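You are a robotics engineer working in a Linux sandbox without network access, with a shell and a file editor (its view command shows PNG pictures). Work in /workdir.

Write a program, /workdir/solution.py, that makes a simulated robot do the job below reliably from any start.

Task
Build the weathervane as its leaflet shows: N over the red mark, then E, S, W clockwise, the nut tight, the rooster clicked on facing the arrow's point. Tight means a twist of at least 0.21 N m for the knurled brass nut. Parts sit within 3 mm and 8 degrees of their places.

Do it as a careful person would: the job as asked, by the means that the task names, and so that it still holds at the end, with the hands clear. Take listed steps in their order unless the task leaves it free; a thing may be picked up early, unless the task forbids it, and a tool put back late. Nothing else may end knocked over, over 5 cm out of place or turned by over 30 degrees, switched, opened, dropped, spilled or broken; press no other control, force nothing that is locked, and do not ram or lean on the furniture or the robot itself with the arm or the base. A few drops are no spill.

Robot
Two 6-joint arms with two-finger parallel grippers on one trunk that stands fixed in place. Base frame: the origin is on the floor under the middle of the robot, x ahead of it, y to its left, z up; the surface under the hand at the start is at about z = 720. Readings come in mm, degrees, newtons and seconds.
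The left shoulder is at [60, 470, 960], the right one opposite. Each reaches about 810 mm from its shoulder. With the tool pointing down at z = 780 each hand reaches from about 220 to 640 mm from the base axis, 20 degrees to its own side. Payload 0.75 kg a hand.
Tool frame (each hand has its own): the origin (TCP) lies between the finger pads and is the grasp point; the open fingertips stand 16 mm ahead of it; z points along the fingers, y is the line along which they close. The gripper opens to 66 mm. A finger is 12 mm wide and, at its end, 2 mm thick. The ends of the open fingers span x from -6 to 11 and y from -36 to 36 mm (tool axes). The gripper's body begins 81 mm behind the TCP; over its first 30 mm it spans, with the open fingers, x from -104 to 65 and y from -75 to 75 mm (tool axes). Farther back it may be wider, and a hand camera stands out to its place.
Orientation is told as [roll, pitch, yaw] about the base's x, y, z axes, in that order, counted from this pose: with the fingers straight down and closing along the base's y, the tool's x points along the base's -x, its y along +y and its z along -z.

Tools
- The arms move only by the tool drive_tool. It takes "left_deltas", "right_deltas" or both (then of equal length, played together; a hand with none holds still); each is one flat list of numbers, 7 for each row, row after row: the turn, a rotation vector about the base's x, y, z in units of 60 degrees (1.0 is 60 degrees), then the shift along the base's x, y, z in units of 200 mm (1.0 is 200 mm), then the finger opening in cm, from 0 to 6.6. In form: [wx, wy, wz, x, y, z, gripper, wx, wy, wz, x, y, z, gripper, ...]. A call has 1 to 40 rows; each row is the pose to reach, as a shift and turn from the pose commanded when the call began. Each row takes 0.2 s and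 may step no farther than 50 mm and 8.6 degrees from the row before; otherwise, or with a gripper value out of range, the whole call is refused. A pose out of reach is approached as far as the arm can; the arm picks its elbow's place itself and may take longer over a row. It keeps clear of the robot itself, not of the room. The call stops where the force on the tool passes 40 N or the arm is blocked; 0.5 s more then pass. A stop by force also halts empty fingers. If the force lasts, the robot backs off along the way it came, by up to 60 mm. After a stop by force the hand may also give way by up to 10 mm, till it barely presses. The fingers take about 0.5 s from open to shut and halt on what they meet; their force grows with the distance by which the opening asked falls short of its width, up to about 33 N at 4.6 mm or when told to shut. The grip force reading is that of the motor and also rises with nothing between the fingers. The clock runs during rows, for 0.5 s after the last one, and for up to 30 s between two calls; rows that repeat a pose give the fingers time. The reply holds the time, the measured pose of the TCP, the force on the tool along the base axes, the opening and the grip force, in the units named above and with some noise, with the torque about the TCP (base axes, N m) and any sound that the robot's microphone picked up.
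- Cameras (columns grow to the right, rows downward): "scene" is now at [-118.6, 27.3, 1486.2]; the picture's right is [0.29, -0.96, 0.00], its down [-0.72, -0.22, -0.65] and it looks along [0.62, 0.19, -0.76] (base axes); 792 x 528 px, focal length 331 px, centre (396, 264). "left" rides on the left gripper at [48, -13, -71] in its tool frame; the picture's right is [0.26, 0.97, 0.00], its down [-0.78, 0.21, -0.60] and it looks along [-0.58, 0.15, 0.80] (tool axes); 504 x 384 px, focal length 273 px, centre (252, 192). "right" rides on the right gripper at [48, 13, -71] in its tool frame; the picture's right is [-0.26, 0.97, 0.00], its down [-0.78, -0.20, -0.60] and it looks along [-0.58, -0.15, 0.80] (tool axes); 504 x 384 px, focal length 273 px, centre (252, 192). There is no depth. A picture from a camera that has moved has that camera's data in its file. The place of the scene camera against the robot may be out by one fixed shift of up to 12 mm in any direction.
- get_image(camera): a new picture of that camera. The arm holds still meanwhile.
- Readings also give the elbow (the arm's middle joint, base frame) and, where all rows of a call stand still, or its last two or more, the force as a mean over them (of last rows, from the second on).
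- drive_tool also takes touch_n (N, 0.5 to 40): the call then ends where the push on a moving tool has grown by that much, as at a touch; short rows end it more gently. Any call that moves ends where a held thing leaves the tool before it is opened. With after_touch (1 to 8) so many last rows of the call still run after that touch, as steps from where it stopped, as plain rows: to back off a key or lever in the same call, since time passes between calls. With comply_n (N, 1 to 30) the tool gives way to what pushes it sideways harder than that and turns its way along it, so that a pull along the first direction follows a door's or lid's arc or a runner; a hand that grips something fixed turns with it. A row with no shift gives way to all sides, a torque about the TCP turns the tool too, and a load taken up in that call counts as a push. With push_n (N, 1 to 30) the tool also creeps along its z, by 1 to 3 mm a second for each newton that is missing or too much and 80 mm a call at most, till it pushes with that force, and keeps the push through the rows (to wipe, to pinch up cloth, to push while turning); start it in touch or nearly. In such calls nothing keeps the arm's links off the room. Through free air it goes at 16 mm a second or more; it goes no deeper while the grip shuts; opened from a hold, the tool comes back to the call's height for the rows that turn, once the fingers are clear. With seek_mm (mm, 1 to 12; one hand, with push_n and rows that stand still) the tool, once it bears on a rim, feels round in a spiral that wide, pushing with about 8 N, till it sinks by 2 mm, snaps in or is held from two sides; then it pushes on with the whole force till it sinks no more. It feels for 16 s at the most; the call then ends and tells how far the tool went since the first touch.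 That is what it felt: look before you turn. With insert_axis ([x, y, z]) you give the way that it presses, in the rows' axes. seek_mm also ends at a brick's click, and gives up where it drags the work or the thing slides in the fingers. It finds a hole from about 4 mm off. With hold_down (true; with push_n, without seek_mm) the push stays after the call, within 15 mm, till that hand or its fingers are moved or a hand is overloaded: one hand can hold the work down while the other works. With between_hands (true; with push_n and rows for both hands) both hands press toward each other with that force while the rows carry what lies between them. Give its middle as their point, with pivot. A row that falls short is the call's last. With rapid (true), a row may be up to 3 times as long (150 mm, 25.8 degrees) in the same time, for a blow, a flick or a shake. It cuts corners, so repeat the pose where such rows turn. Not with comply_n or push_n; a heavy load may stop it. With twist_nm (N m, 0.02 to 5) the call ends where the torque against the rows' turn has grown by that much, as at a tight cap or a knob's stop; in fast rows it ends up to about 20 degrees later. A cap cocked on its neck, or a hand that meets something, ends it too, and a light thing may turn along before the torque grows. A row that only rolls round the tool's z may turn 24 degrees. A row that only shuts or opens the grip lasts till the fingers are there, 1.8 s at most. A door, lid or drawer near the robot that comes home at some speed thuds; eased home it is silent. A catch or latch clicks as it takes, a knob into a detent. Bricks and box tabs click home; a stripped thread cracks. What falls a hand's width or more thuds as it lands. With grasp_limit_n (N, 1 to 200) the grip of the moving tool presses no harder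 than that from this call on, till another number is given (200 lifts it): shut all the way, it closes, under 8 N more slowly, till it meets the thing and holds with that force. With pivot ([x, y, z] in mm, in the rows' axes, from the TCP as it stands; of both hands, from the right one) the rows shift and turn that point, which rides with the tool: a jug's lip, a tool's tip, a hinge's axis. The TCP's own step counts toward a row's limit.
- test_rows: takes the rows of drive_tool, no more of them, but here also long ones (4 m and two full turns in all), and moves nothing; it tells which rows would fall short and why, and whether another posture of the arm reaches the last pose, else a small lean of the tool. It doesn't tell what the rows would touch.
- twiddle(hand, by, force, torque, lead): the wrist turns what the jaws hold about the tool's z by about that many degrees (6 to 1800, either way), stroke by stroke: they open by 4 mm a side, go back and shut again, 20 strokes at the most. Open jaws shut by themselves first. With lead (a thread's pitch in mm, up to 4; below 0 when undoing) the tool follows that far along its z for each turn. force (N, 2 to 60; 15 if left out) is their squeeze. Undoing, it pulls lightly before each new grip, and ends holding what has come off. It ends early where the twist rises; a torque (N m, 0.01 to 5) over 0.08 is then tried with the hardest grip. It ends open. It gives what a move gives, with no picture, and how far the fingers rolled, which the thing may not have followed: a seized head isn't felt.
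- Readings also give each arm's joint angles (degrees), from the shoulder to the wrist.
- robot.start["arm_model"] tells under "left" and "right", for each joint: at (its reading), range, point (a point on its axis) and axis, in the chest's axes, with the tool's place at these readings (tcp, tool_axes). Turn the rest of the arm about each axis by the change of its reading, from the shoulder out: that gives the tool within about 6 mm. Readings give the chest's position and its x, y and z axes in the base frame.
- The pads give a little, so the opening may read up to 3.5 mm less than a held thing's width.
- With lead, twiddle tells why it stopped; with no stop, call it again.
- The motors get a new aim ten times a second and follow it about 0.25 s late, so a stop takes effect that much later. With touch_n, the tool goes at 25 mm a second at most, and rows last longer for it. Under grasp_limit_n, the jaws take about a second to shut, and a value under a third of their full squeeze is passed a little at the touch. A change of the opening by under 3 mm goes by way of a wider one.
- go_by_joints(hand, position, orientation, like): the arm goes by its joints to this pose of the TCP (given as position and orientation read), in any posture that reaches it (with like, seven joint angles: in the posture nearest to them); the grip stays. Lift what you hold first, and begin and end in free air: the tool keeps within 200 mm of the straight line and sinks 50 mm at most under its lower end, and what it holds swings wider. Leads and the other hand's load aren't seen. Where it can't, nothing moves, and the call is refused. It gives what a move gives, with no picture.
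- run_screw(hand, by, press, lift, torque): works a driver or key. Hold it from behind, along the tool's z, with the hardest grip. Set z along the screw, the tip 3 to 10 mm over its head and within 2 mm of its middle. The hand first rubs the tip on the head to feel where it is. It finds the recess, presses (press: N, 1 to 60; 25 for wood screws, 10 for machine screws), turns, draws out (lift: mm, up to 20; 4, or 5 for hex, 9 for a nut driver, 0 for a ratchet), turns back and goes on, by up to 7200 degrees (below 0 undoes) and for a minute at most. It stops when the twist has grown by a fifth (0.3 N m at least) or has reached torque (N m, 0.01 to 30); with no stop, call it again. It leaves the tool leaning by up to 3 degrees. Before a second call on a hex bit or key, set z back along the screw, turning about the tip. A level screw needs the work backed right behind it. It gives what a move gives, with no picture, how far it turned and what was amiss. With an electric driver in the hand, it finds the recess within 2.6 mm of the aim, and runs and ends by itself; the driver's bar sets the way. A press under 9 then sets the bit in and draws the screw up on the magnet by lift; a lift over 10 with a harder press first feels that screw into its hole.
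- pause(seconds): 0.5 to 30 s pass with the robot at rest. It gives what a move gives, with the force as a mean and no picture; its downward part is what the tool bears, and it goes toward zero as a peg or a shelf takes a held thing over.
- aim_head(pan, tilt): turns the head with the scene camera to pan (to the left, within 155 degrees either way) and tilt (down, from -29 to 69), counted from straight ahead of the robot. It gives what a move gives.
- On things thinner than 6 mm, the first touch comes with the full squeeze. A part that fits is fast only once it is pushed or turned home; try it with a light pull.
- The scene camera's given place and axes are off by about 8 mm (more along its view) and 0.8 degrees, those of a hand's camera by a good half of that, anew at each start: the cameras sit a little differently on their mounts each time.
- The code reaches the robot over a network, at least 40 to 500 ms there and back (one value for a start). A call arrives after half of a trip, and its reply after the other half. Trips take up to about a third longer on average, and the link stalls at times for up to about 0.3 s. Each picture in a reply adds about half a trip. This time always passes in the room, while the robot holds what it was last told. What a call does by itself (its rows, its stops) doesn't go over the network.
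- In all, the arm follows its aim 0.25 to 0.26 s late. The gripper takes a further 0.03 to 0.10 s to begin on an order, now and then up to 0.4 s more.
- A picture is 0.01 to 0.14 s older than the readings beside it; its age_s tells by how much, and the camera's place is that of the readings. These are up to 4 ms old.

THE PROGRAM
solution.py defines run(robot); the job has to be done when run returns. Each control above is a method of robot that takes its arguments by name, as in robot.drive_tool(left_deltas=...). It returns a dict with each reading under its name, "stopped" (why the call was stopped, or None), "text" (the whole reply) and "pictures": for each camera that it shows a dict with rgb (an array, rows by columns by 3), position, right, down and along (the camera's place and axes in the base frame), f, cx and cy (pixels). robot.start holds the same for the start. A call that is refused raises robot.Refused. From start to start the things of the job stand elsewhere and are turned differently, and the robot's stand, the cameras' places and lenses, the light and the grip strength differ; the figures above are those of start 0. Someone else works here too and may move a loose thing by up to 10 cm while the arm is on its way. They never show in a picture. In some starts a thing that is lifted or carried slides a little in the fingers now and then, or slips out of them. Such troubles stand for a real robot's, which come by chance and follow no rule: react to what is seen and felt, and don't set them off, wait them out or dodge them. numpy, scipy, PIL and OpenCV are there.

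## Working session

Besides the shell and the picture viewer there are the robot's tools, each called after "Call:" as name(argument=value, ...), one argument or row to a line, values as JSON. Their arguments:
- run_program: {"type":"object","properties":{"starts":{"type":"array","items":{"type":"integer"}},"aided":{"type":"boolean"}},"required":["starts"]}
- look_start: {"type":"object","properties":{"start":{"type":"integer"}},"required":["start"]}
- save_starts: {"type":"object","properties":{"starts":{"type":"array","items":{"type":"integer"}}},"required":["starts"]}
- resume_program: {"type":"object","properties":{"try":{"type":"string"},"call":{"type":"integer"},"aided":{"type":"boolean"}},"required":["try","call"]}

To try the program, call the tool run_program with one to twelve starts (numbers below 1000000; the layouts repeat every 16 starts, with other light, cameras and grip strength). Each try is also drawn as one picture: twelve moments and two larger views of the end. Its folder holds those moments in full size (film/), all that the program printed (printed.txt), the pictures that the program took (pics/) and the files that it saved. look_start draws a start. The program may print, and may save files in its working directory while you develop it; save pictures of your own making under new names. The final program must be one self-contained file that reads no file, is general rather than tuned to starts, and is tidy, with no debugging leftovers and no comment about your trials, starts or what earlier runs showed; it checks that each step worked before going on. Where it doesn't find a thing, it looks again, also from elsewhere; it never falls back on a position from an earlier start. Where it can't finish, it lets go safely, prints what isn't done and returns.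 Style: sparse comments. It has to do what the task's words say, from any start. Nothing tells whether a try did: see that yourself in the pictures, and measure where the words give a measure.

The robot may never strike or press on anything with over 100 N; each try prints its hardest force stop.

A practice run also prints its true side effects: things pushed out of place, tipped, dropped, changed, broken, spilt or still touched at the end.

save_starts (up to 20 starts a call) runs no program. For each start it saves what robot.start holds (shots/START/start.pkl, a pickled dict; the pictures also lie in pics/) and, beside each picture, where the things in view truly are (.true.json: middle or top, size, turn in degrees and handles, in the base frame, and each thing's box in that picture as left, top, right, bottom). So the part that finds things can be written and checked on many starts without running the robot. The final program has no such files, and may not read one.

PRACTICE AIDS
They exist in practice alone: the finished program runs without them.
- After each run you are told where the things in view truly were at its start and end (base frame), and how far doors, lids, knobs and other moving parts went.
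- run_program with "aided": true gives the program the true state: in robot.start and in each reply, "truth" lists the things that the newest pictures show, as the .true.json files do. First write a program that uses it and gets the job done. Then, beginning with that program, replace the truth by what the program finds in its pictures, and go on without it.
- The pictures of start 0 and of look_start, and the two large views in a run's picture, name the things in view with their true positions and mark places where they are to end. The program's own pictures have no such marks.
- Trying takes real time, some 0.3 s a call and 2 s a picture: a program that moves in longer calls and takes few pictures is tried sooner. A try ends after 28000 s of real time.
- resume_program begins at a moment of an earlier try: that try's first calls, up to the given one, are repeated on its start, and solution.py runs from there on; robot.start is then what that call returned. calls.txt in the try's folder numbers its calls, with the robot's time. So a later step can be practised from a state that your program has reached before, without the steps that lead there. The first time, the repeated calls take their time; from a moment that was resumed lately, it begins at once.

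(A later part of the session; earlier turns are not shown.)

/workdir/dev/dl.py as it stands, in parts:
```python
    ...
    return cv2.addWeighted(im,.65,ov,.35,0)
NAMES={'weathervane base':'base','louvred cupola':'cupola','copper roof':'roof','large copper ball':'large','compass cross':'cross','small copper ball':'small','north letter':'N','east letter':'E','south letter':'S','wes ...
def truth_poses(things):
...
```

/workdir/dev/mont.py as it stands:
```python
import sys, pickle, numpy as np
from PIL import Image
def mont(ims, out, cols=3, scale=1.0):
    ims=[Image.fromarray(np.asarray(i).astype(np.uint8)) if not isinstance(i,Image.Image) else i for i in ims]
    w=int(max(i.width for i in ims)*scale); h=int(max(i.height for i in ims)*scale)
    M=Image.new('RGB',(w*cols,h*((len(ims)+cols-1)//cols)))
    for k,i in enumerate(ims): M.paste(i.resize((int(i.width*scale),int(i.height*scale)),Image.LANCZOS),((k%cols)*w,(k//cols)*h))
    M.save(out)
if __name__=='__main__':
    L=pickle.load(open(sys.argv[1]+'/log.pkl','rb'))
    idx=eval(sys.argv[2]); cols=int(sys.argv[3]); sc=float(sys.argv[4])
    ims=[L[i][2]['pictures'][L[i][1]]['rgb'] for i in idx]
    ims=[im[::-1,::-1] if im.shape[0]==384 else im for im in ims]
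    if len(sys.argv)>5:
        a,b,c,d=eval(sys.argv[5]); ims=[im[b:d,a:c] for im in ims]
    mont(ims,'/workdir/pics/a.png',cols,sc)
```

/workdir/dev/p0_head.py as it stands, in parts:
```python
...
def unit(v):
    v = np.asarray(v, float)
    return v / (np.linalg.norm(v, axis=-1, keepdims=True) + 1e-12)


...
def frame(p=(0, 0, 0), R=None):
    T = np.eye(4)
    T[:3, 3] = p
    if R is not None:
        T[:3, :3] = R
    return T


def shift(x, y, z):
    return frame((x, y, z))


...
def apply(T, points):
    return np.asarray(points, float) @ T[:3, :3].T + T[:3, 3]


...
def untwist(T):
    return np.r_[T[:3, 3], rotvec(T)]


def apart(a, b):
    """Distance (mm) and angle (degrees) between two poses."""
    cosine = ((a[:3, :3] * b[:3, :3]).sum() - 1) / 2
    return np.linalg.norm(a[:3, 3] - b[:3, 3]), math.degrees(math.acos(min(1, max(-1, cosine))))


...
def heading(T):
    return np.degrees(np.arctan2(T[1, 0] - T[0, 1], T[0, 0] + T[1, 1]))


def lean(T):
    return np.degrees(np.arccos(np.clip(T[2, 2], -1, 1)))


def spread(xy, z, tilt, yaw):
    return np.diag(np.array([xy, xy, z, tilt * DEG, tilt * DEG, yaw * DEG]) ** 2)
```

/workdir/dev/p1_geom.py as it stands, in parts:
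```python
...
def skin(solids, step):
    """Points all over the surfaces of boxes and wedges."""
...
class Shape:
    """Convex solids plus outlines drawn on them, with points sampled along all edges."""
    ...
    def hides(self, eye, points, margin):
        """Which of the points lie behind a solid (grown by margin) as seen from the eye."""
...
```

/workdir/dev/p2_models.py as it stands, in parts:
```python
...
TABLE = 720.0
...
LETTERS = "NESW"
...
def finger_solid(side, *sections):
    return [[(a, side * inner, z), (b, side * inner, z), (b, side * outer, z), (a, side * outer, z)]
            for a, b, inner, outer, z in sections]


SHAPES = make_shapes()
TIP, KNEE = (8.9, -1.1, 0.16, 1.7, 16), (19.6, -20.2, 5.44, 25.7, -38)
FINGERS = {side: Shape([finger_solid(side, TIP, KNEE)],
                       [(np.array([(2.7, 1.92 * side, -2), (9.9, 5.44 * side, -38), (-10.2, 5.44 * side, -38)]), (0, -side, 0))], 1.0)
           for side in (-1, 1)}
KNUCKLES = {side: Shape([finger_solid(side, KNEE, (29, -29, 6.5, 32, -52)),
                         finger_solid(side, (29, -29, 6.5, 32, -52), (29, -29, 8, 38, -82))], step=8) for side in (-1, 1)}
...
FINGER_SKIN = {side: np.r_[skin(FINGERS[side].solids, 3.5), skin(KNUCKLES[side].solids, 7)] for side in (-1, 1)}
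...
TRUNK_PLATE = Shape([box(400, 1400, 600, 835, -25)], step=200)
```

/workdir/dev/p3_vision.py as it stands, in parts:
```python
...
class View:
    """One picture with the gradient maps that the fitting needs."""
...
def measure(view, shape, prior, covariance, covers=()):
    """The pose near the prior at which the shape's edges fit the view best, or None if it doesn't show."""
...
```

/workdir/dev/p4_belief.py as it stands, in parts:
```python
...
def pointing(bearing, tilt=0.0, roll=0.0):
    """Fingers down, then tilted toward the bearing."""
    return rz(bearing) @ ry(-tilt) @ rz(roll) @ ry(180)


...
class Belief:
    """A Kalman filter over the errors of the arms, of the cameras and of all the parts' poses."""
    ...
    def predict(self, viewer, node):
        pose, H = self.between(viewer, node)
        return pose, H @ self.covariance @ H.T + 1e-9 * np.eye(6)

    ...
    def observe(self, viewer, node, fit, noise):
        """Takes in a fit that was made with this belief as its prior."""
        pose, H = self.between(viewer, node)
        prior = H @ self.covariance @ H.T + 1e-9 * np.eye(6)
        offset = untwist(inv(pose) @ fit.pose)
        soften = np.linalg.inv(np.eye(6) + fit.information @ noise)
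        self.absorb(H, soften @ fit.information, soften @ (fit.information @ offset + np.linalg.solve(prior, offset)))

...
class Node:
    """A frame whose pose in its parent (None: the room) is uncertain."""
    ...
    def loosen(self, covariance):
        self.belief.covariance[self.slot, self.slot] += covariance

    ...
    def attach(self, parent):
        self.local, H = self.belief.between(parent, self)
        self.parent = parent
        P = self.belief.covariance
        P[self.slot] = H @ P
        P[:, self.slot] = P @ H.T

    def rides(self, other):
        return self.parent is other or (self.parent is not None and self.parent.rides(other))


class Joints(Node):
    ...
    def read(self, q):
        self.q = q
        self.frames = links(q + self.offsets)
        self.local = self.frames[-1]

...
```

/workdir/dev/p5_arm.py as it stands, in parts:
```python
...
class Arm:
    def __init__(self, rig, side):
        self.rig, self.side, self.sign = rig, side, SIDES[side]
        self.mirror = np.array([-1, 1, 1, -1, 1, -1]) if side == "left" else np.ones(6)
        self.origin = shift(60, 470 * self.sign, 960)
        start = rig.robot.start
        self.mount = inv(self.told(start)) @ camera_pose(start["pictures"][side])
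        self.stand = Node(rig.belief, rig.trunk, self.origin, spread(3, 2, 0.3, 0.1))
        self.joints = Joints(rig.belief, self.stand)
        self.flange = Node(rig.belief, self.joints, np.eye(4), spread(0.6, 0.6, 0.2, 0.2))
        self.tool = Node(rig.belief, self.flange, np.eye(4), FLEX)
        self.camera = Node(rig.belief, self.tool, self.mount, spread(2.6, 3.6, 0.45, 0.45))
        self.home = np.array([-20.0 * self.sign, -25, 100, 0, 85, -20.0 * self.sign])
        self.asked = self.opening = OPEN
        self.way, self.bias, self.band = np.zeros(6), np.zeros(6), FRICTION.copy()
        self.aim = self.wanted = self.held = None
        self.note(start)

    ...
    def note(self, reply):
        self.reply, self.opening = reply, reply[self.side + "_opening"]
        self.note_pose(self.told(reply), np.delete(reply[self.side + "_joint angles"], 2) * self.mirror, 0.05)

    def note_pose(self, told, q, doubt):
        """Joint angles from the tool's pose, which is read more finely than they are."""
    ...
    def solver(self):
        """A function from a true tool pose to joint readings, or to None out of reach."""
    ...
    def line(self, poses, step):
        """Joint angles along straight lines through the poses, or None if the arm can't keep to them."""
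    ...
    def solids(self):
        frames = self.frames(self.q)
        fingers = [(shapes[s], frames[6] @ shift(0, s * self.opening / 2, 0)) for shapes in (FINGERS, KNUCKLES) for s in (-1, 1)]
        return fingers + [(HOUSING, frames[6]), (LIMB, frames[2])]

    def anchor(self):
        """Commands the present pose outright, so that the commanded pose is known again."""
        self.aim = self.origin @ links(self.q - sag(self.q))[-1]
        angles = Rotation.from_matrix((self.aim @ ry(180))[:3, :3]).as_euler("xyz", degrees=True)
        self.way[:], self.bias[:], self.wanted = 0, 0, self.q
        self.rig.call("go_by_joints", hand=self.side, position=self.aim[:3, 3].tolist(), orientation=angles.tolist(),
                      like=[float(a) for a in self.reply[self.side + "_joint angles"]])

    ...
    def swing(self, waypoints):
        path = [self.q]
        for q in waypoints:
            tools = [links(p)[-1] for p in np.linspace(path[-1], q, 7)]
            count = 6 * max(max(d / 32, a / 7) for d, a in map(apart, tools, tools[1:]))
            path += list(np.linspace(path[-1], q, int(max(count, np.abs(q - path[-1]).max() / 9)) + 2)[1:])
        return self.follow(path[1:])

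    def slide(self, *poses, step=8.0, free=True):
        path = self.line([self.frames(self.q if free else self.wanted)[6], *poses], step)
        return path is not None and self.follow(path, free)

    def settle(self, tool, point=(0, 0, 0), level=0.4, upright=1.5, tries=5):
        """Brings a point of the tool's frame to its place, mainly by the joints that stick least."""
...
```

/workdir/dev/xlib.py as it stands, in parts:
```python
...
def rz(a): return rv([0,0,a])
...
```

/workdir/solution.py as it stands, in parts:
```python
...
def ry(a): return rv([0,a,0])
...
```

```bash
cd /workdir/dev; cat > p6_rig.py <<'EOF'


# ---------------------------------------------------------------- both arms among the parts

FIT_NOISE = spread(0.15, 0.2, 0.2, 0.2)
SIGHT = unit((0.0, 0.05, 1.0))


class Trouble(Exception):
    """A step didn't work out."""


class Part(Node):
    def __init__(self, belief, name):
        super().__init__(belief, None, np.eye(4), np.zeros((6, 6)))
        self.name, self.shape = name, SHAPES[name]
        self.known = self.built = False

    def set(self, parent, local, covariance):
        self.put(parent, local, covariance)
        self.known = True


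def strain(q):
    """How awkward a posture is: stretched out, near the wrist's dead point or near a limit."""
    over = ((45 - q[2]) / 15, (q[2] - 145) / 15, (35 - q[4]) / 12, (q[4] - 105) / 10, (abs(q[3]) - 110) / 40, (abs(q[5]) - 125) / 25)
    return sum(max(0, v) ** 2 for v in over)


class Room:
    """What one arm has to keep clear of, as things stand now."""

    def __init__(self, rig, arm, ignore=(), others=True):
        self.arm = arm
        things = [(p.shape, p.pose(), 0) for p in rig.known() if p not in ignore and not p.rides(arm.tool)]
        things.append((TRUNK_PLATE, np.eye(4), 5))
        if others:
            things += [(shape, pose, 15) for shape, pose in rig.other(arm).solids()]
        self.things = [(shape, inv(pose), extra) for shape, pose, extra in things]
        corners = [(apply(pose, shape.corners), extra) for shape, pose, extra in things]
        self.low = np.array([c.min(0) - extra for c, extra in corners])
        self.high = np.array([c.max(0) + extra for c, extra in corners])

    def gap(self, points, limit):
        low, high = points.min(0), points.max(0)
        limit = min(limit, low[2] - TABLE)
        for k in np.flatnonzero(((low < self.high + limit) & (high > self.low - limit)).all(1)):
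            shape, back, extra = self.things[k]
            limit = shape.gap(apply(back, points), limit + extra) - extra
        return limit

    def arm_gap(self, q, opening, limit, load=None):
        frames = self.arm.frames(q)
        limit = self.gap(self.arm.skin(frames, opening), limit)
        return limit if load is None else self.gap(apply(frames[6], load), limit)


class Rig:
    def __init__(self, robot):
        self.robot, self.belief = robot, Belief()
        self.trunk = Node(self.belief, None, np.eye(4), spread(0.01, 5, 0.3, 0.01))
        self.arms = [Arm(self, side) for side in SIDES]
        self.parts = {name: Part(self.belief, name) for name in SHAPES}

    def call(self, name, **arguments):
        reply = getattr(self.robot, name)(**arguments)
        for arm in self.arms:
            arm.note(reply)
        return reply

    def other(self, arm):
        return self.arms[arm is self.arms[0]]

    def known(self):
        return [part for part in self.parts.values() if part.known]

    def covers(self, camera, *but):
        back = inv(camera)
        things = [(p.shape, p.pose(), 0.0 if p.name == "board" else 0.6) for p in self.known() if p not in but]
        things += [(shape, pose, 1.2) for arm in self.arms for shape, pose in arm.solids()]
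        return [(shape, back @ pose, margin) for shape, pose, margin in things]

    def snap(self, arm):
        view = View(self.robot.get_image(camera=arm.side)["pictures"][arm.side])
        arm.note_pose(view.told @ inv(arm.mount), arm.q, 0.3)
        return view

    def fit(self, camera, view, part, least=0.42):
        """Fits a part near where it is expected, and believes a fit that is good enough."""
        prior, covariance = self.belief.predict(camera, part)
        found = measure(view, part.shape, prior, covariance + FIT_NOISE, self.covers(camera.pose(), part))
        if found and found.score > least:
            self.belief.observe(camera, part, found, FIT_NOISE)
        return found

    def fit_fingers(self, arm, view):
        fingers = Shape([FINGERS[s].solids[0] + (0, s * arm.opening / 2, 0) for s in (-1, 1)],
                        [(WINDOWS[s] + (0, s * arm.opening / 2, 0), (0, -s, 0)) for s in (-1, 1)], 1.0)
        prior, covariance = self.belief.predict(arm.camera, arm.tool)
        found = measure(view, fingers, prior, covariance + 4 * FIT_NOISE)
        if found and found.score > 0.5:
            self.belief.observe(arm.camera, arm.tool, found, 4 * FIT_NOISE)
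        return found

    def look(self, arm, *parts):
        view = self.snap(arm)
        return {part: self.fit(arm.camera, view, part) for part in parts}

    def travel(self, arm, goal):
        """Swings the arm to a posture, lifted as far as it takes to pass over everything."""
        room, start, best = Room(self, arm), arm.q, (-np.inf, None)
        load = None if arm.held is None else apply(arm.held.local, arm.held.shape.points[::3])
        opening = max(arm.opening, arm.asked)
        ends = [(arm.frames(q)[6], room.arm_gap(q, opening, 30, load)) for q in (start, goal)]
        for first, last in ((0, 0), (8, 0), (0, 8), (8, 8), (18, 4), (4, 18), (18, 18), (30, 12), (12, 30), (30, 30), (45, 45)):
            way = [start, start - first * np.eye(6)[1], goal - last * np.eye(6)[1], goal]
            way = [q for k, q in enumerate(way) if k == 0 or np.abs(q - way[k - 1]).max() > 0]
            slack = 0.0
            for a, b in zip(way, way[1:]):
                for q in np.linspace(a, b, int(np.abs((b - a) * (1, 1, 0.8, 0.4, 0.4, 0.2)).max() / 2) + 2)[1:]:
                    tool = arm.frames(q)[6]
                    need = min(30, *(gap - 2 + 0.2 * apart(tool, end)[0] for end, gap in ends))
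                    slack = min(slack, room.arm_gap(q, opening, need, load) - need)
                    if slack < best[0]:
                        break
            if slack > best[0]:
                best = slack, way
            if slack > -0.5:
                break
        if best[0] < -18:
            raise Trouble("the %s arm has no clear way" % arm.side)
        if len(best[1]) > 1 and not arm.swing(best[1][1:]):
            raise Trouble("the %s arm was stopped on its way" % arm.side)

    def park(self, arm):
        if np.abs(arm.q - arm.home).max() > 5:
            self.travel(arm, arm.home)

    def viewpoint(self, arm, target, distances, wish, points=None, but=()):
        """A posture from which the hand's camera sees the target; wish rates the line of sight."""
        solve, room, mount, options = arm.solver(), Room(self, arm), arm.camera.local, []
        for bearing in range(0, 360, 20):
            for tilt, roll in ((t, r) for t in (0, 15, 30, 45, 60, 75) for r in ((0, 180, 90, -90) if t else (0,))):
                turned = pointing(bearing, tilt, roll)
                sight = turned[:3, :3] @ mount[:3, :3] @ SIGHT
                for rank, distance in enumerate(distances):
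                    eye = target - distance * sight
                    q = solve(shift(*eye - turned[:3, :3] @ mount[:3, 3]) @ turned)
                    if q is not None:
                        options.append((0.4 * strain(q) + wish(sight) + 0.7 * rank + np.abs(q - arm.q).max() / 150, q, eye))
        things = [(p.shape, inv(p.pose())) for p in self.known() if p not in but]
        things += [(shape, inv(pose)) for shape, pose in self.other(arm).solids()]
        points, best = np.array([target]) if points is None else points, (np.inf, None)
        for cost, q, eye in sorted(options, key=lambda option: option[0]):
            if cost > best[0]:
                break
            hidden = np.any([shape.hides(apply(back, eye), apply(back, points), -0.3) for shape, back in things], 0)
            cost += 6 * hidden.mean()
            if cost < best[0] and room.arm_gap(q, OPEN, 22) >= 22:
                best = cost, q
        return best[1]
EOF
python3 - <<'EOF'
s=open('/workdir/dev/p2_models.py').read()
a=s.index('FINGERS = {'); b=s.index('KNUCKLES = ')
s=s[:a]+'''WINDOWS = {side: np.array([(2.7, 1.92 * side, -2), (9.9, 5.44 * side, -38), (-10.2, 5.44 * side, -38)]) for side in (-1, 1)}
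FINGERS = {side: Shape([finger_solid(side, TIP, KNEE)], step=8) for side in (-1, 1)}
'''+s[b:]
open('/workdir/dev/p2_models.py','w').write(s)
EOF
cat > p7_plan.py <<'EOF'


# ---------------------------------------------------------------- choosing a grip

PAD = np.array([2.5, 0.0, 9.0])
QUARTERS, ROUND = (0, 90, 180, 270), tuple(range(0, 360, 15))
HOLDS = {
    # where the pads go (x, z), the width there, the part's turn against the hand
    "base": ((0, 45), 7.8, QUARTERS),
    "cupola": ((-12, 34), 56, QUARTERS),
    "roof": ((0, 30), 22, QUARTERS),
    "large ball": ((0, 16), 36, ROUND),
    "cross": ((0, 16.5), 24, QUARTERS),
    "small ball": ((0, 12), 27, ROUND),
    "nut": ((0, 10), 27.5, ROUND),
    "arrow": ((0, 13), 18, (0, 20, -20, 40, -40, 180, 160, 200, 140, 220)),
    "rooster": ((0, 48), 6.5, (0, 180)),
    **{name: ((0, 37), 5, (0, 180)) for name in LETTERS},
}


class Plan:
    """One way to take a part and bring it to a goal; grip is the tool's pose in the part's frame."""

    def __init__(self, arm, grip, width, tilt, goal):
        self.arm, self.grip, self.width, self.tilt, self.goal = arm, grip, width, tilt, goal
        self.opening = min(OPEN, width + 16)
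        self.release = min(OPEN, width + 12)


def backed(tool, distance):
    return tool @ shift(0, 0, -distance)


def raised(pose, height):
    return shift(0, 0, height) @ pose


class Planner:
    """Searches arms, grips and goals for the least awkward way that is in reach and clear."""

    def __init__(self, rig, part, rise):
        self.rig, self.part, self.rise, self.memo = rig, part, rise, {}
        self.solve = {arm: arm.solver() for arm in rig.arms}
        self.rooms = {arm: Room(rig, arm, [part], others=False) for arm in rig.arms}

    def remember(self, function, arm, tool, *more):
        key = function, arm, (tool[:3].round(2) + 0.0).tobytes()
        if key not in self.memo:
            self.memo[key] = function(arm, tool, *more)
        return self.memo[key]

    def awkward(self, arm, *tools):
        postures = [self.solve[arm](tool) for tool in tools]
        return np.inf if any(q is None for q in postures) else max(map(strain, postures))

    def rough_take(self, arm, tool):
        return self.awkward(arm, tool, backed(tool, 45), raised(tool, 30))

    def rough_give(self, arm, tool):
        return self.awkward(arm, tool, backed(tool, 40), raised(tool, self.rise / 2), raised(tool, self.rise))

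    def tight(self, arm, tools, opening, part_pose=None):
        """A cost for how closely the hand passes things along a line of tool poses."""
        path = arm.line(tools, 10)
        if path is None:
            return np.inf
        gap, room = 14, self.rooms[arm]
        for q in [self.solve[arm](tools[0])] + path:
            frames = arm.frames(q)
            points = arm.skin(frames, opening)
            count = 2 * len(FINGER_SKIN[1])
            gap = min(gap, room.gap(points[count:], gap + 2) - 2, 3 * room.gap(points[:count], 5))
            if part_pose is not None:
                points = apply(inv(part_pose), points)
                gap = min(gap, self.part.shape.gap(points[count:], gap), 8 * self.part.shape.gap(points[:count], 2))
            if gap < 3:
                return np.inf
        return ((14 - gap) / 6) ** 2 + 0.3 * max(map(strain, path))

    def fine_take(self, arm, tool, plan):
        if not self.fits(plan):
            return np.inf
        return self.tight(arm, [backed(tool, 45), tool], plan.opening, self.part.pose()) + self.tight(arm, [tool, raised(tool, 30)], plan.width)

    def fine_give(self, arm, tool, plan):
        return self.tight(arm, [raised(tool, self.rise), tool], plan.width) + self.tight(arm, [tool, backed(tool, 40)], plan.release, plan.goal)

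    def fits(self, plan):
        fingers = np.concatenate([FINGER_SKIN[s] + (0, s * (plan.width / 2 + 0.8), 0) for s in (-1, 1)])
        return self.part.shape.gap(apply(plan.grip, fingers), 1) > 0

    def best(self, goals, arms=None, tilts=range(-70, 71, 5)):
        """goals: pairs of a pose for the part and a cost."""
        (x, z), width, turns = HOLDS[self.part.name]
        pose, options = self.part.pose(), []
        for arm in arms or self.rig.arms:
            for tilt in tilts:
                for turn in turns:
                    grip = rz(turn) @ shift(x * np.sign(tilt), 0, z) @ pointing(0, tilt) @ shift(*-PAD)
                    cost = self.remember(self.rough_take, arm, pose @ grip) + (tilt / 40) ** 2 + 0.3 * (tilt < 0)
                    for goal, extra in goals if cost < np.inf else ():
                        options.append((cost + extra + self.remember(self.rough_give, arm, goal @ grip), (arm, grip, width, tilt, goal)))
        best = np.inf, None
        for cost, choice in sorted(options, key=lambda option: option[0]):
            if cost >= best[0]:
                break
            plan = Plan(*choice)
            cost += self.remember(self.fine_take, plan.arm, pose @ plan.grip, plan)
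            if cost < best[0]:
                cost += self.remember(self.fine_give, plan.arm, plan.goal @ plan.grip, plan)
            if cost < best[0]:
                best = plan.cost, _ = cost, plan
        return best[1]
EOF
cat > fake.py <<'EOF'
from dl import *
import json,time
class Still:
    def __init__(s,st): s.start=pickle.load(open(f'/workdir/shots/{st}/start.pkl','rb'))
def all_truth(st):
    T={}
    for t in json.load(open(f'/workdir/shots/{st%16}/pics/000_scene.true.json'))['things']:
        if t['name'] in NAMES: T[NAMES[t['name']]]=tpose(t)
    return T
def offline(st):
    rig=Rig(Still(st))
    for k,T in all_truth(st).items(): rig.parts[k].set(None,T,spread(1,.3,.2,1))
    for a in rig.arms: a.joints.read(a.home)
    return rig
EOF
python3 - <<'EOF'
s=open('/workdir/dev/dl.py').read()
s=s.replace("'large copper ball':'large'","'large copper ball':'large ball'").replace("'small copper ball':'small'","'small copper ball':'small ball'")
s+='''def tpose(t):
    k=NAMES[t['name']]; z=t['foot_top_z'][0] if t['tilt']<2 else t['centre'][2]-t['size'][2]/2
    return shift(*t['centre'][:2],z)@rz(t['yaw'])@shift(6.5*(k=='rooster'),0,0)
'''
open('/workdir/dev/dl.py','w').write(s)
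EOF
cat > t1.py <<'EOF'
from fake import *
for st in eval(sys.argv[1]):
    rig=offline(st); base=rig.parts['base'].pose(); out=[]; t0=time.time()
    for name,z,turns in (('cupola',18,QUARTERS),('roof',70,QUARTERS),('large ball',104,ROUND),('cross',132,QUARTERS),('small ball',148,ROUND),('nut',182,ROUND),('N',136,[-90]),('E',136,[180]),('S',136,[90]),('W',136,[0,180]),('arrow',184,[0]),('rooster',206.5,[0])):
        part=rig.parts[name]
        if not part.known: out.append(name+' unknown'); continue
        if name=='nut': z=168
        if name in LETTERS:
            at={'N':(0,-1),'E':(-1,0),'S':(0,1),'W':(1,0)}[name]; yaw={'N':[90],'S':[90],'E':[0],'W':[0,180]}[name]
            goals=[(base@shift(at[0]*66.1,at[1]*66.1,z)@rz(a),0) for a in yaw]; rise=25
        else: goals=[(base@shift(0,0,z)@rz(a),0) for a in turns]; rise=max(25,215-z)
        p=Planner(rig,part,rise).best(goals)
        if p is None: out.append('%s NONE'%name); part.set(None,goals[0][0],spread(1,1,1,1)); continue
        out.append('%s %s%d(%.1f)'%(name[:5],p.arm.side[0].upper(),p.tilt,p.cost)); part.set(None,p.goal,spread(1,1,1,1))
    print(st,'%.0fs'%(time.time()-t0),' '.join(out),flush=True)
EOF
python3 t1.py "range(16)"
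```

```text
0 19s cupol L50(1.6) roof L35(0.8) large L30(0.6) cross L-45(3.5) small R-25(4.8) nut R-35(4.1) N L20(0.3) E R-45(2.5) S NONE W R15(0.3) arrow NONE roost R45(1.3)
1 18s cupol L-45(2.4) roof L35(0.8) large L30(0.6) cross L-45(3.5) small L-30(1.7) nut R-45(3.9) N L20(0.3) E R-45(2.4) S L-40(8.6) W R15(0.3) arrow R-50(6.0) roost R45(1.3)
2 20s cupol L-50(1.9) roof L35(2.7) large R55(4.2) cross L-45(3.5) small L0(0.0) nut L0(1.4) N L15(0.2) E L40(13.9) S L-35(5.4) W L15(0.1) arrow NONE rooster NONE
3 18s cupol L45(3.9) roof L35(0.8) large L30(0.6) cross L-45(3.5) small ball NONE nut R-45(3.9) N L10(0.1) E L40(7.0) S L-30(2.0) W R-25(3.5) arrow R-40(2.4) roost R55(2.3)
4 32s cupol L-45(2.4) roof L35(0.8) large L30(0.8) cross L0(0.6) small L-5(0.3) nut L0(1.6) N L-10(3.0) E L20(0.6) S L15(0.2) W NONE arrow NONE rooster NONE
5 16s cupol L50(1.6) roof L35(0.8) large L30(0.6) cross L-45(3.5) small R-30(1.6) nut R-45(3.9) N L20(0.2) E R-45(3.0) S L-40(8.0) W R15(0.4) arrow R-50(6.0) roost R45(1.3)
6 26s cupol L50(1.7) roof L35(0.8) large L30(1.1) cross L0(0.3) small L-15(0.7) nut NONE N L0(0.0) E L20(0.2) S L15(0.1) W L15(0.1) arrow NONE rooster NONE
7 15s cupol L50(1.6) roof L35(0.8) large L30(0.6) cross L-45(3.5) small R-25(5.6) nut R-40(4.0) N L20(0.3) E R-45(2.5) S NONE W R15(0.3) arrow NONE roost R45(1.3)
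8 14s cupol L50(1.6) roof L35(0.8) large L30(0.7) cross L-45(3.5) small ball NONE nut L-40(4.0) N L20(0.3) E R-45(2.0) S L-40(8.3) W R15(0.2) arrow NONE roost R40(1.2)
9 14s cupol L-50(1.9) roof L35(0.8) large L30(0.6) cross L5(2.0) small L10(0.4) nut L-10(2.8) N L0(0.0) E L20(0.3) S L20(0.7) W L20(0.9) arrow NONE rooster NONE
10 16s cupol L-50(1.9) roof L35(1.6) large R45(4.4) cross L0(0.2) small ball NONE nut L0(1.4) N NONE E NONE S NONE W NONE arrow NONE rooster NONE
11 17s cupol L50(1.6) roof L35(0.8) large L30(0.6) cross L-45(3.5) small L-30(1.5) nut R-40(4.0) N L25(0.4) E R-45(1.6) S R-40(8.2) W R10(0.1) arrow R-40(2.6) roost R40(1.0)
12 30s cupol L-50(1.9) roof L35(2.0) large L30(0.6) cross L-45(3.5) small L0(0.0) nut NONE N L15(0.1) E L40(14.6) S L30(2.6) W L10(0.1) arrow NONE rooster NONE
13 12s cupol L-50(1.9) roof L35(1.4) large L35(1.6) cross L0(0.2) small L0(0.0) nut NONE N L25(0.4) E NONE S NONE W L20(1.0) arrow NONE rooster NONE
14 13s cupol L-50(1.9) roof L35(1.3) large R35(0.8) cross L0(0.2) small ball NONE nut L-30(4.1) N L25(1.1) E NONE S NONE W NONE arrow NONE rooster NONE
15 15s cupol L-50(1.9) roof L35(2.9) large L30(0.6) cross L-45(3.5) small ball NONE nut L0(1.4) N L15(0.1) E L40(14.6) S L30(2.6) W L10(0.1) arrow NONE rooster NONE
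```

```bash
cd /workdir/dev; df -h /workdir | tail -1; du -sh ../runs; cat > harness.py <<'EOF'


# ---- development only
import pickle as _pickle, time as _time, traceback as _tb
np.set_printoptions(precision=1, suppress=True, linewidth=200)
NAMES={'weathervane base':'base','louvred cupola':'cupola','copper roof':'roof','large copper ball':'large ball','compass cross':'cross','small copper ball':'small ball','north letter':'N','east letter':'E','south letter':'S','west letter':'W','vane arrow':'arrow','knurled brass nut':'nut','painted rooster':'rooster','grey parts board':'board'}
def tpose(t):
    k=NAMES[t['name']]; z=t['foot_top_z'][0] if t['tilt']<2 else t['centre'][2]-t['size'][2]/2
    return shift(*t['centre'][:2],z)@rz(t['yaw'])@shift(6.5*(k=='rooster'),0,0)
class Rec:
    def __init__(s, robot):
        s.robot=robot; s.start=robot.start; s.Refused=robot.Refused; s.log=[('start',{},robot.start)]; s.truth={}; s.n=0; s.np=0; s.t0=_time.time(); s.t=0; s.see(robot.start)
    def see(s,r):
        s.t=r.get('t',s.t)
        for t in r.get('truth') or []:
            if t['name'] in NAMES: s.truth[NAMES[t['name']]]=t
    def __getattr__(s,name):
        f=getattr(s.robot,name)
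        def g(**kw):
            r=f(**kw); s.n+=1; s.see(r); s.last=r
            c=dict(r)
            if r.get('pictures'):
                s.np+=1; c['pictures']={k:{**p,'rgb':cv2.imencode('.png',p['rgb'])[1]} for k,p in r['pictures'].items()}
            s.log.append((name,kw,c))
            if r.get('stopped') or 'sound' in r.get('text','') or 'heard' in r.get('text',''): print('   !!',s.n,name,r.get('stopped'),[l for l in r['text'].split('\n') if not l.startswith(('left','right','chest','head','t:'))])
            return r
        return g
    def save(s): _pickle.dump(s.log,open('log.pkl','wb'))
    def say(s,*a): print('[%d p%d %.0fs %.0fr]'%(s.n,s.np,s.t,_time.time()-s.t0),*a,flush=True)
def tr(rec,k):
    t=rec.truth[k]; return '%s true %s yaw %s tilt %s z %s'%(k,t['centre'],t['yaw'],t['tilt'],t['foot_top_z'])
def ps(T): return '(%.1f %.1f %.1f y%.1f l%.1f)'%(*T[:3,3],heading(T),lean(T))
def sc(fits): return ' '.join('%s:%.2f'%(p.name[:5],f.score) for p,f in fits.items() if f)
def dump(rig,name):
    robot=rig.robot; rig.robot=None
    for p in rig.parts.values(): p.shape=None
    _pickle.dump(rig,open(name,'wb')); rig.robot=robot
    for p in rig.parts.values(): p.shape=SHAPES[p.name]
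EOF
cat > e3.py <<'EOF'
def boot(rec):
    rig=Rig(rec)
    for a in rig.arms: a.anchor()
    for a in rig.arms: a.swing([a.home])
    rec.get_image(camera='scene')
    for k,t in rec.truth.items(): rig.parts[k].set(None,tpose(t),spread(5,.3,.2,1.5) if t['tilt']<2 else spread(5,3,8,5))
    P=rig.parts; base=P['base']; board=P['board']
    for a in rig.arms:
        for k,(tgt,az,el,d) in enumerate((('base',0,55,300),('base',40,35,230),('base',-50,65,230),('cupola' if a.sign>0 else 'W',20,50,200),('cross' if a.sign>0 else 'rooster',-70,60,200))):
            t=apply(P[tgt].pose(),(0,0,30)); b=np.degrees(np.arctan2(*(t-a.origin[:3,3])[1::-1]))+az*a.sign
            want=apply(rz(b)@ry(el),(1,0,0))
            q=rig.viewpoint(a,t,(d,),lambda s:12*(1-s@want),but=[P[tgt]])
            rig.travel(a,q); v=rig.snap(a)
            f={p:rig.fit(a.camera,v,p) for p in [base,board]+[p for p in rig.known() if p not in (base,board)]}
            ff=rig.fit_fingers(a,v) if k>0 else None
            rec.say(a.side,'miss',a.q-q,sc(f),ff and round(ff.score,2))
        print(a.joints.offsets,untwist(inv(a.mount)@a.camera.local)*[1,1,1,57,57,57],untwist(inv(a.origin)@a.stand.pose())*[1,1,1,57,57,57])
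        rig.park(a)
    B=inv(base.pose()); Bt=inv(tpose(rec.truth['base']))
    print(' '.join('%s %s'%(p.name[:5],(B@p.pose()-Bt@tpose(rec.truth[p.name]))[:3,3]) for p in rig.known()))
    return rig
def take(rec,rig,part,plan,lift=30):
    a=plan.arm; tool=lambda:part.pose()@plan.grip
    rig.travel(a,a.solver()(backed(tool(),45)))
    rec.say('over',part.name,sc(rig.look(a,part)),ps(part.pose()))
    if plan.opening<a.asked-3: a.grip(plan.opening)
    a.slide(backed(tool(),12)); e0=untwist(inv(a.tool.pose())@backed(tool(),12))[:3]; n=rec.n; ok=a.settle(backed(tool(),12),PAD,0.7,2)
    a.slide(tool(),step=4); e1=untwist(inv(a.tool.pose())@tool())[:3]; ok2=a.settle(tool(),PAD,0.7,0.8); 
    rec.say('at',e0,ok,e1,ok2,untwist(inv(a.tool.pose())@tool())[:3],rec.n-n,sc(rig.look(a,part)))
    a.grip(0); rec.say('shut',a.opening,a.reply[a.side+'_grip_force'],a.reply[a.side+'_force'])
    part.attach(a.tool); part.loosen(spread(1,.7,2,3)); a.held=part
    a.slide(raised(a.tool.pose(),lift),step=5)
    rec.say('lifted',a.opening,a.reply[a.side+'_force'],a.q-a.wanted,sc(rig.look(a,part)),'in hand',untwist(plan.grip@part.local)*[1,1,1,57,57,57],tr(rec,part.name),ps(part.pose()))
def run(robot):
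    rec=Rec(robot)
    try:
        rig=boot(rec); dump(rig,'rig.pkl'); P=rig.parts; base=P['base']
        goal=shift(-70,15,0)@base.pose()@rz(40)
        plan=Planner(rig,base,10).best([(goal,0)]); a=plan.arm; print(a.side,plan.tilt,plan.cost)
        take(rec,rig,base,plan,12)
        print(rec.pause(seconds=1)['text'])
        a.slide(raised(goal,10)@inv(base.local),step=6); rec.say('moved',a.q-a.wanted,sc(rig.look(a,base)),tr(rec,'base'),ps(base.pose()))
        a.slide(raised(goal,-1)@inv(base.local),step=3); a.grip(30); base.attach(None); a.held=None; base.loosen(spread(3,3,3,3))
        a.slide(backed(a.tool.pose(),50)); rec.say('left',sc(rig.look(a,base)),tr(rec,'base'),ps(base.pose()))
        a.grip(66); rig.park(a)
    finally: rec.save()
EOF
cat > mk.sh <<'EOF'
#!/bin/bash
cd /workdir/dev; cat p[0-9]_*.py "$@" > ../solution.py; python3 -m py_compile ../solution.py && rm -rf ../__pycache__
EOF
chmod +x mk.sh; ./mk.sh harness.py e3.py
```

```text
/dev/vda        252G  1.7G   80G   3% /
267M	../runs
```

Call:
run_program(
  starts=[0],
  aided=true,
)

```text
start 0: the program crashed; ended at 60 s after 27 calls; force stops 0; side effects: none; picture: runs/011_start0/film.png
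truly, at the start (base frame, mm): weathervane base middle [490.0, 10.0, 831.0], turned -90.0 degrees; louvred cupola middle [555.0, 114.0, 755.0], turned 0.0 degrees; copper roof middle [555.0, 253.0, 746.0], turned -91.0 degrees; large copper ball middle [504.0, 182.0, 743.0], turned -177.0 degrees; compass cross middle [370.0, 180.0, 737.0], turned -90.0 degrees; small copper ball middle [267.0, -187.0, 730.0], turned -33.0 degrees; north letter middle [323.0, -120.0, 754.0], turned -90.0 degrees; east letter middle [385.0, -190.0, 754.0], turned -90.0 degrees; south letter middle [323.0, -190.0, 754.0], turned -90.0 degrees; west letter middle [385.0, -120.0, 754.0], turned -90.0 degrees; vane arrow middle [519.0, -204.0, 746.0], turned 76.0 degrees; knurled brass nut middle [351.0, -69.0, 736.0], turned -78.0 degrees; painted rooster middle [460.0, -149.0, 777.0], turned -90.0 degrees; grey parts board middle [420.0, 10.0, 730.0], turned -90.0 degrees
truly, at the end (base frame, mm): weathervane base middle [490.0, 10.0, 831.0], turned -90.0 degrees; louvred cupola middle [555.0, 114.0, 755.0], turned 0.0 degrees; copper roof middle [555.0, 253.0, 746.0], turned -91.0 degrees; large copper ball middle [504.0, 182.0, 743.0], turned -177.0 degrees; compass cross middle [370.0, 180.0, 737.0], turned -90.0 degrees; small copper ball middle [267.0, -187.0, 730.0], turned -33.0 degrees; north letter middle [323.0, -120.0, 754.0], turned -90.0 degrees; east letter middle [385.0, -190.0, 754.0], turned -90.0 degrees; south letter middle [323.0, -190.0, 754.0], turned -90.0 degrees; west letter middle [385.0, -120.0, 754.0], turned -90.0 degrees; vane arrow middle [519.0, -204.0, 746.0], turned 76.0 degrees; knurled brass nut middle [351.0, -69.0, 736.0], turned -78.0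 degrees; painted rooster middle [460.0, -149.0, 777.0], turned -90.0 degrees; long-staffed vintage flag cloth middle [624.0, 555.0, 1067.0]
77 large:0.90 cross:0.71 arrow:0.73 roost:0.73 None
[9 p3 15s 23r] left miss [-0.2 -0.5  0.7 -0.  -0.3 -0.4] base:0.71 board:0.83 cupol:0.82 roof:0.79 large:0.81 cross:0.90 arrow:0.77 roost:0.80 0.63
[11 p4 19s 30r] left miss [ 0.1 -0.5  0.4  0.1 -0.3  0.1] base:0.74 board:0.68 cupol:0.53 large:0.87 E:0.67 W:0.59 arrow:0.74 roost:0.74 0.65
[13 p5 22s 35r] left miss [ 0.  -0.2  0.6  0.  -0.6  0. ] base:0.76 board:0.83 cupol:0.52 roof:0.78 large:0.89 0.65
[15 p6 26s 42r] left miss [ 0.2 -0.1 -0.1 -0.1 -0.1  0.4] board:0.88 cupol:0.77 roof:0.86 large:0.90 nut:0.85 cross:0.70 0.61
[ 1.2 -0.3 -0.1 -3.7  3.5 -1.4] [ 5.4  1.9 -2.1 -0.1 -0.3 -0.1] [11.   2.   1.  -0.1  0.5  0. ]
[18 p7 35s 54r] right miss [ 0.   0.2 -0.1 -0.   0.1  0. ] base:0.76 board:0.71 cupol:0.78 roof:0.63 large:0.66 nut:0.73 cross:0.58 W:0.61 arrow:0.74 roost:0.73 None
[20 p8 38s 59r] right miss [ 0.1 -0.7  0.8  0.1 -0.4  0.2] base:0.75 board:0.77 cupol:0.75 roof:0.68 large:0.74 arrow:0.65 roost:0.76 0.65
[22 p9 43s 67r] right miss [-0.1 -0.5  0.6  0.2 -0.6 -0.3] base:0.74 board:0.82 cupol:0.80 roof:0.63 large:0.61 nut:0.70 cross:0.61 W:0.68 arrow:0.90 roost:0.64 0.6
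[24 p10 48s 74r] right miss [ 0.  -0.2  0.2  0.  -0.1 -0.1] base:0.79 board:0.66 cupol:0.69 roof:0.71 large:0.80 nut:0.72 N:0.69 E:0.69 S:0.58 W:0.69 arrow:0.70 roost:0.73 0.59
[26 p11 54s 83r] right miss [-0.2 -0.1 -0.  -0.3  0.2  0.3] base:0.73 board:0.82 nut:0.72 cross:0.73 N:0.65 E:0.61 W:0.55 arrow:0.72 roost:0.65 0.59
[ 0.1  0.1 -0.2  0.1 -0.5  0.6] [ 3.   0.9 -8.2  0.4  0.   0.5] [ 0.3 -0.2  1.  -0.   0.2  0. ]
board [ 0.7  0.9 -2.5] base [0. 0. 0.] cupol [-0.6  2.6 -1.7] roof [-0.5  0.6 -2.5] large [-0.2  0.2 -1.9] small [-0.6 -0.5 -1.6] nut [ 0.3  0.1 -1.6] cross [-0.2  0.1 -3. ] N [ 0.5 -0.2 -1.7] E [ 0.9  0.3 -1.3] S [ 0.8 -0.2 -1.3] W [ 0.6 -0.  -1.6] arrow [ 0.9  0.7 -0.4] roost [ 0.4  0.4 -1. ]
Traceback (most recent call last):
  File "solution.py", line 1173, in run
    rig=boot(rec); dump(rig,'rig.pkl'); P=rig.parts; base=P['base']
                   ~~~~^^^^^^^^^^^^^^^
  File "solution.py", line 1135, in dump
    _pickle.dump(rig,open(name,'wb')); rig.robot=robot
    ~~~~~~~~~~~~^^^^^^^^^^^^^^^^^^^^^
_pickle.PicklingError: Can't pickle <class '<run_path>.Rig'>: import of module '<run_path>' failed
```

```bash
cd /workdir; ls; ls dev; wc -l dev/p*.py dev/harness.py dev/e3.py
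```

```text
dev
pics
runs
shots
solution.py
start0
a1.py
a2.py
a3.py
a4.py
a5.py
a6.py
a7.py
a8.py
a9.py
arm.pkl
ba.py
ba1.pkl
ba2.pkl
dims.py
dl.py
e1.py
e2.py
e3.py
fake.py
harness.py
mk.sh
mont.py
mounts.pkl
p0_head.py
p1_geom.py
p2_models.py
p3_vision.py
p4_belief.py
p5_arm.py
p6_rig.py
p7_plan.py
plot.py
t1.py
xlib.py
  100 dev/p0_head.py
  139 dev/p1_geom.py
   87 dev/p2_models.py
  172 dev/p3_vision.py
  158 dev/p4_belief.py
  167 dev/p5_arm.py
  161 dev/p6_rig.py
  114 dev/p7_plan.py
   18 dev/plot.py
   38 dev/harness.py
   46 dev/e3.py
 1200 total
```

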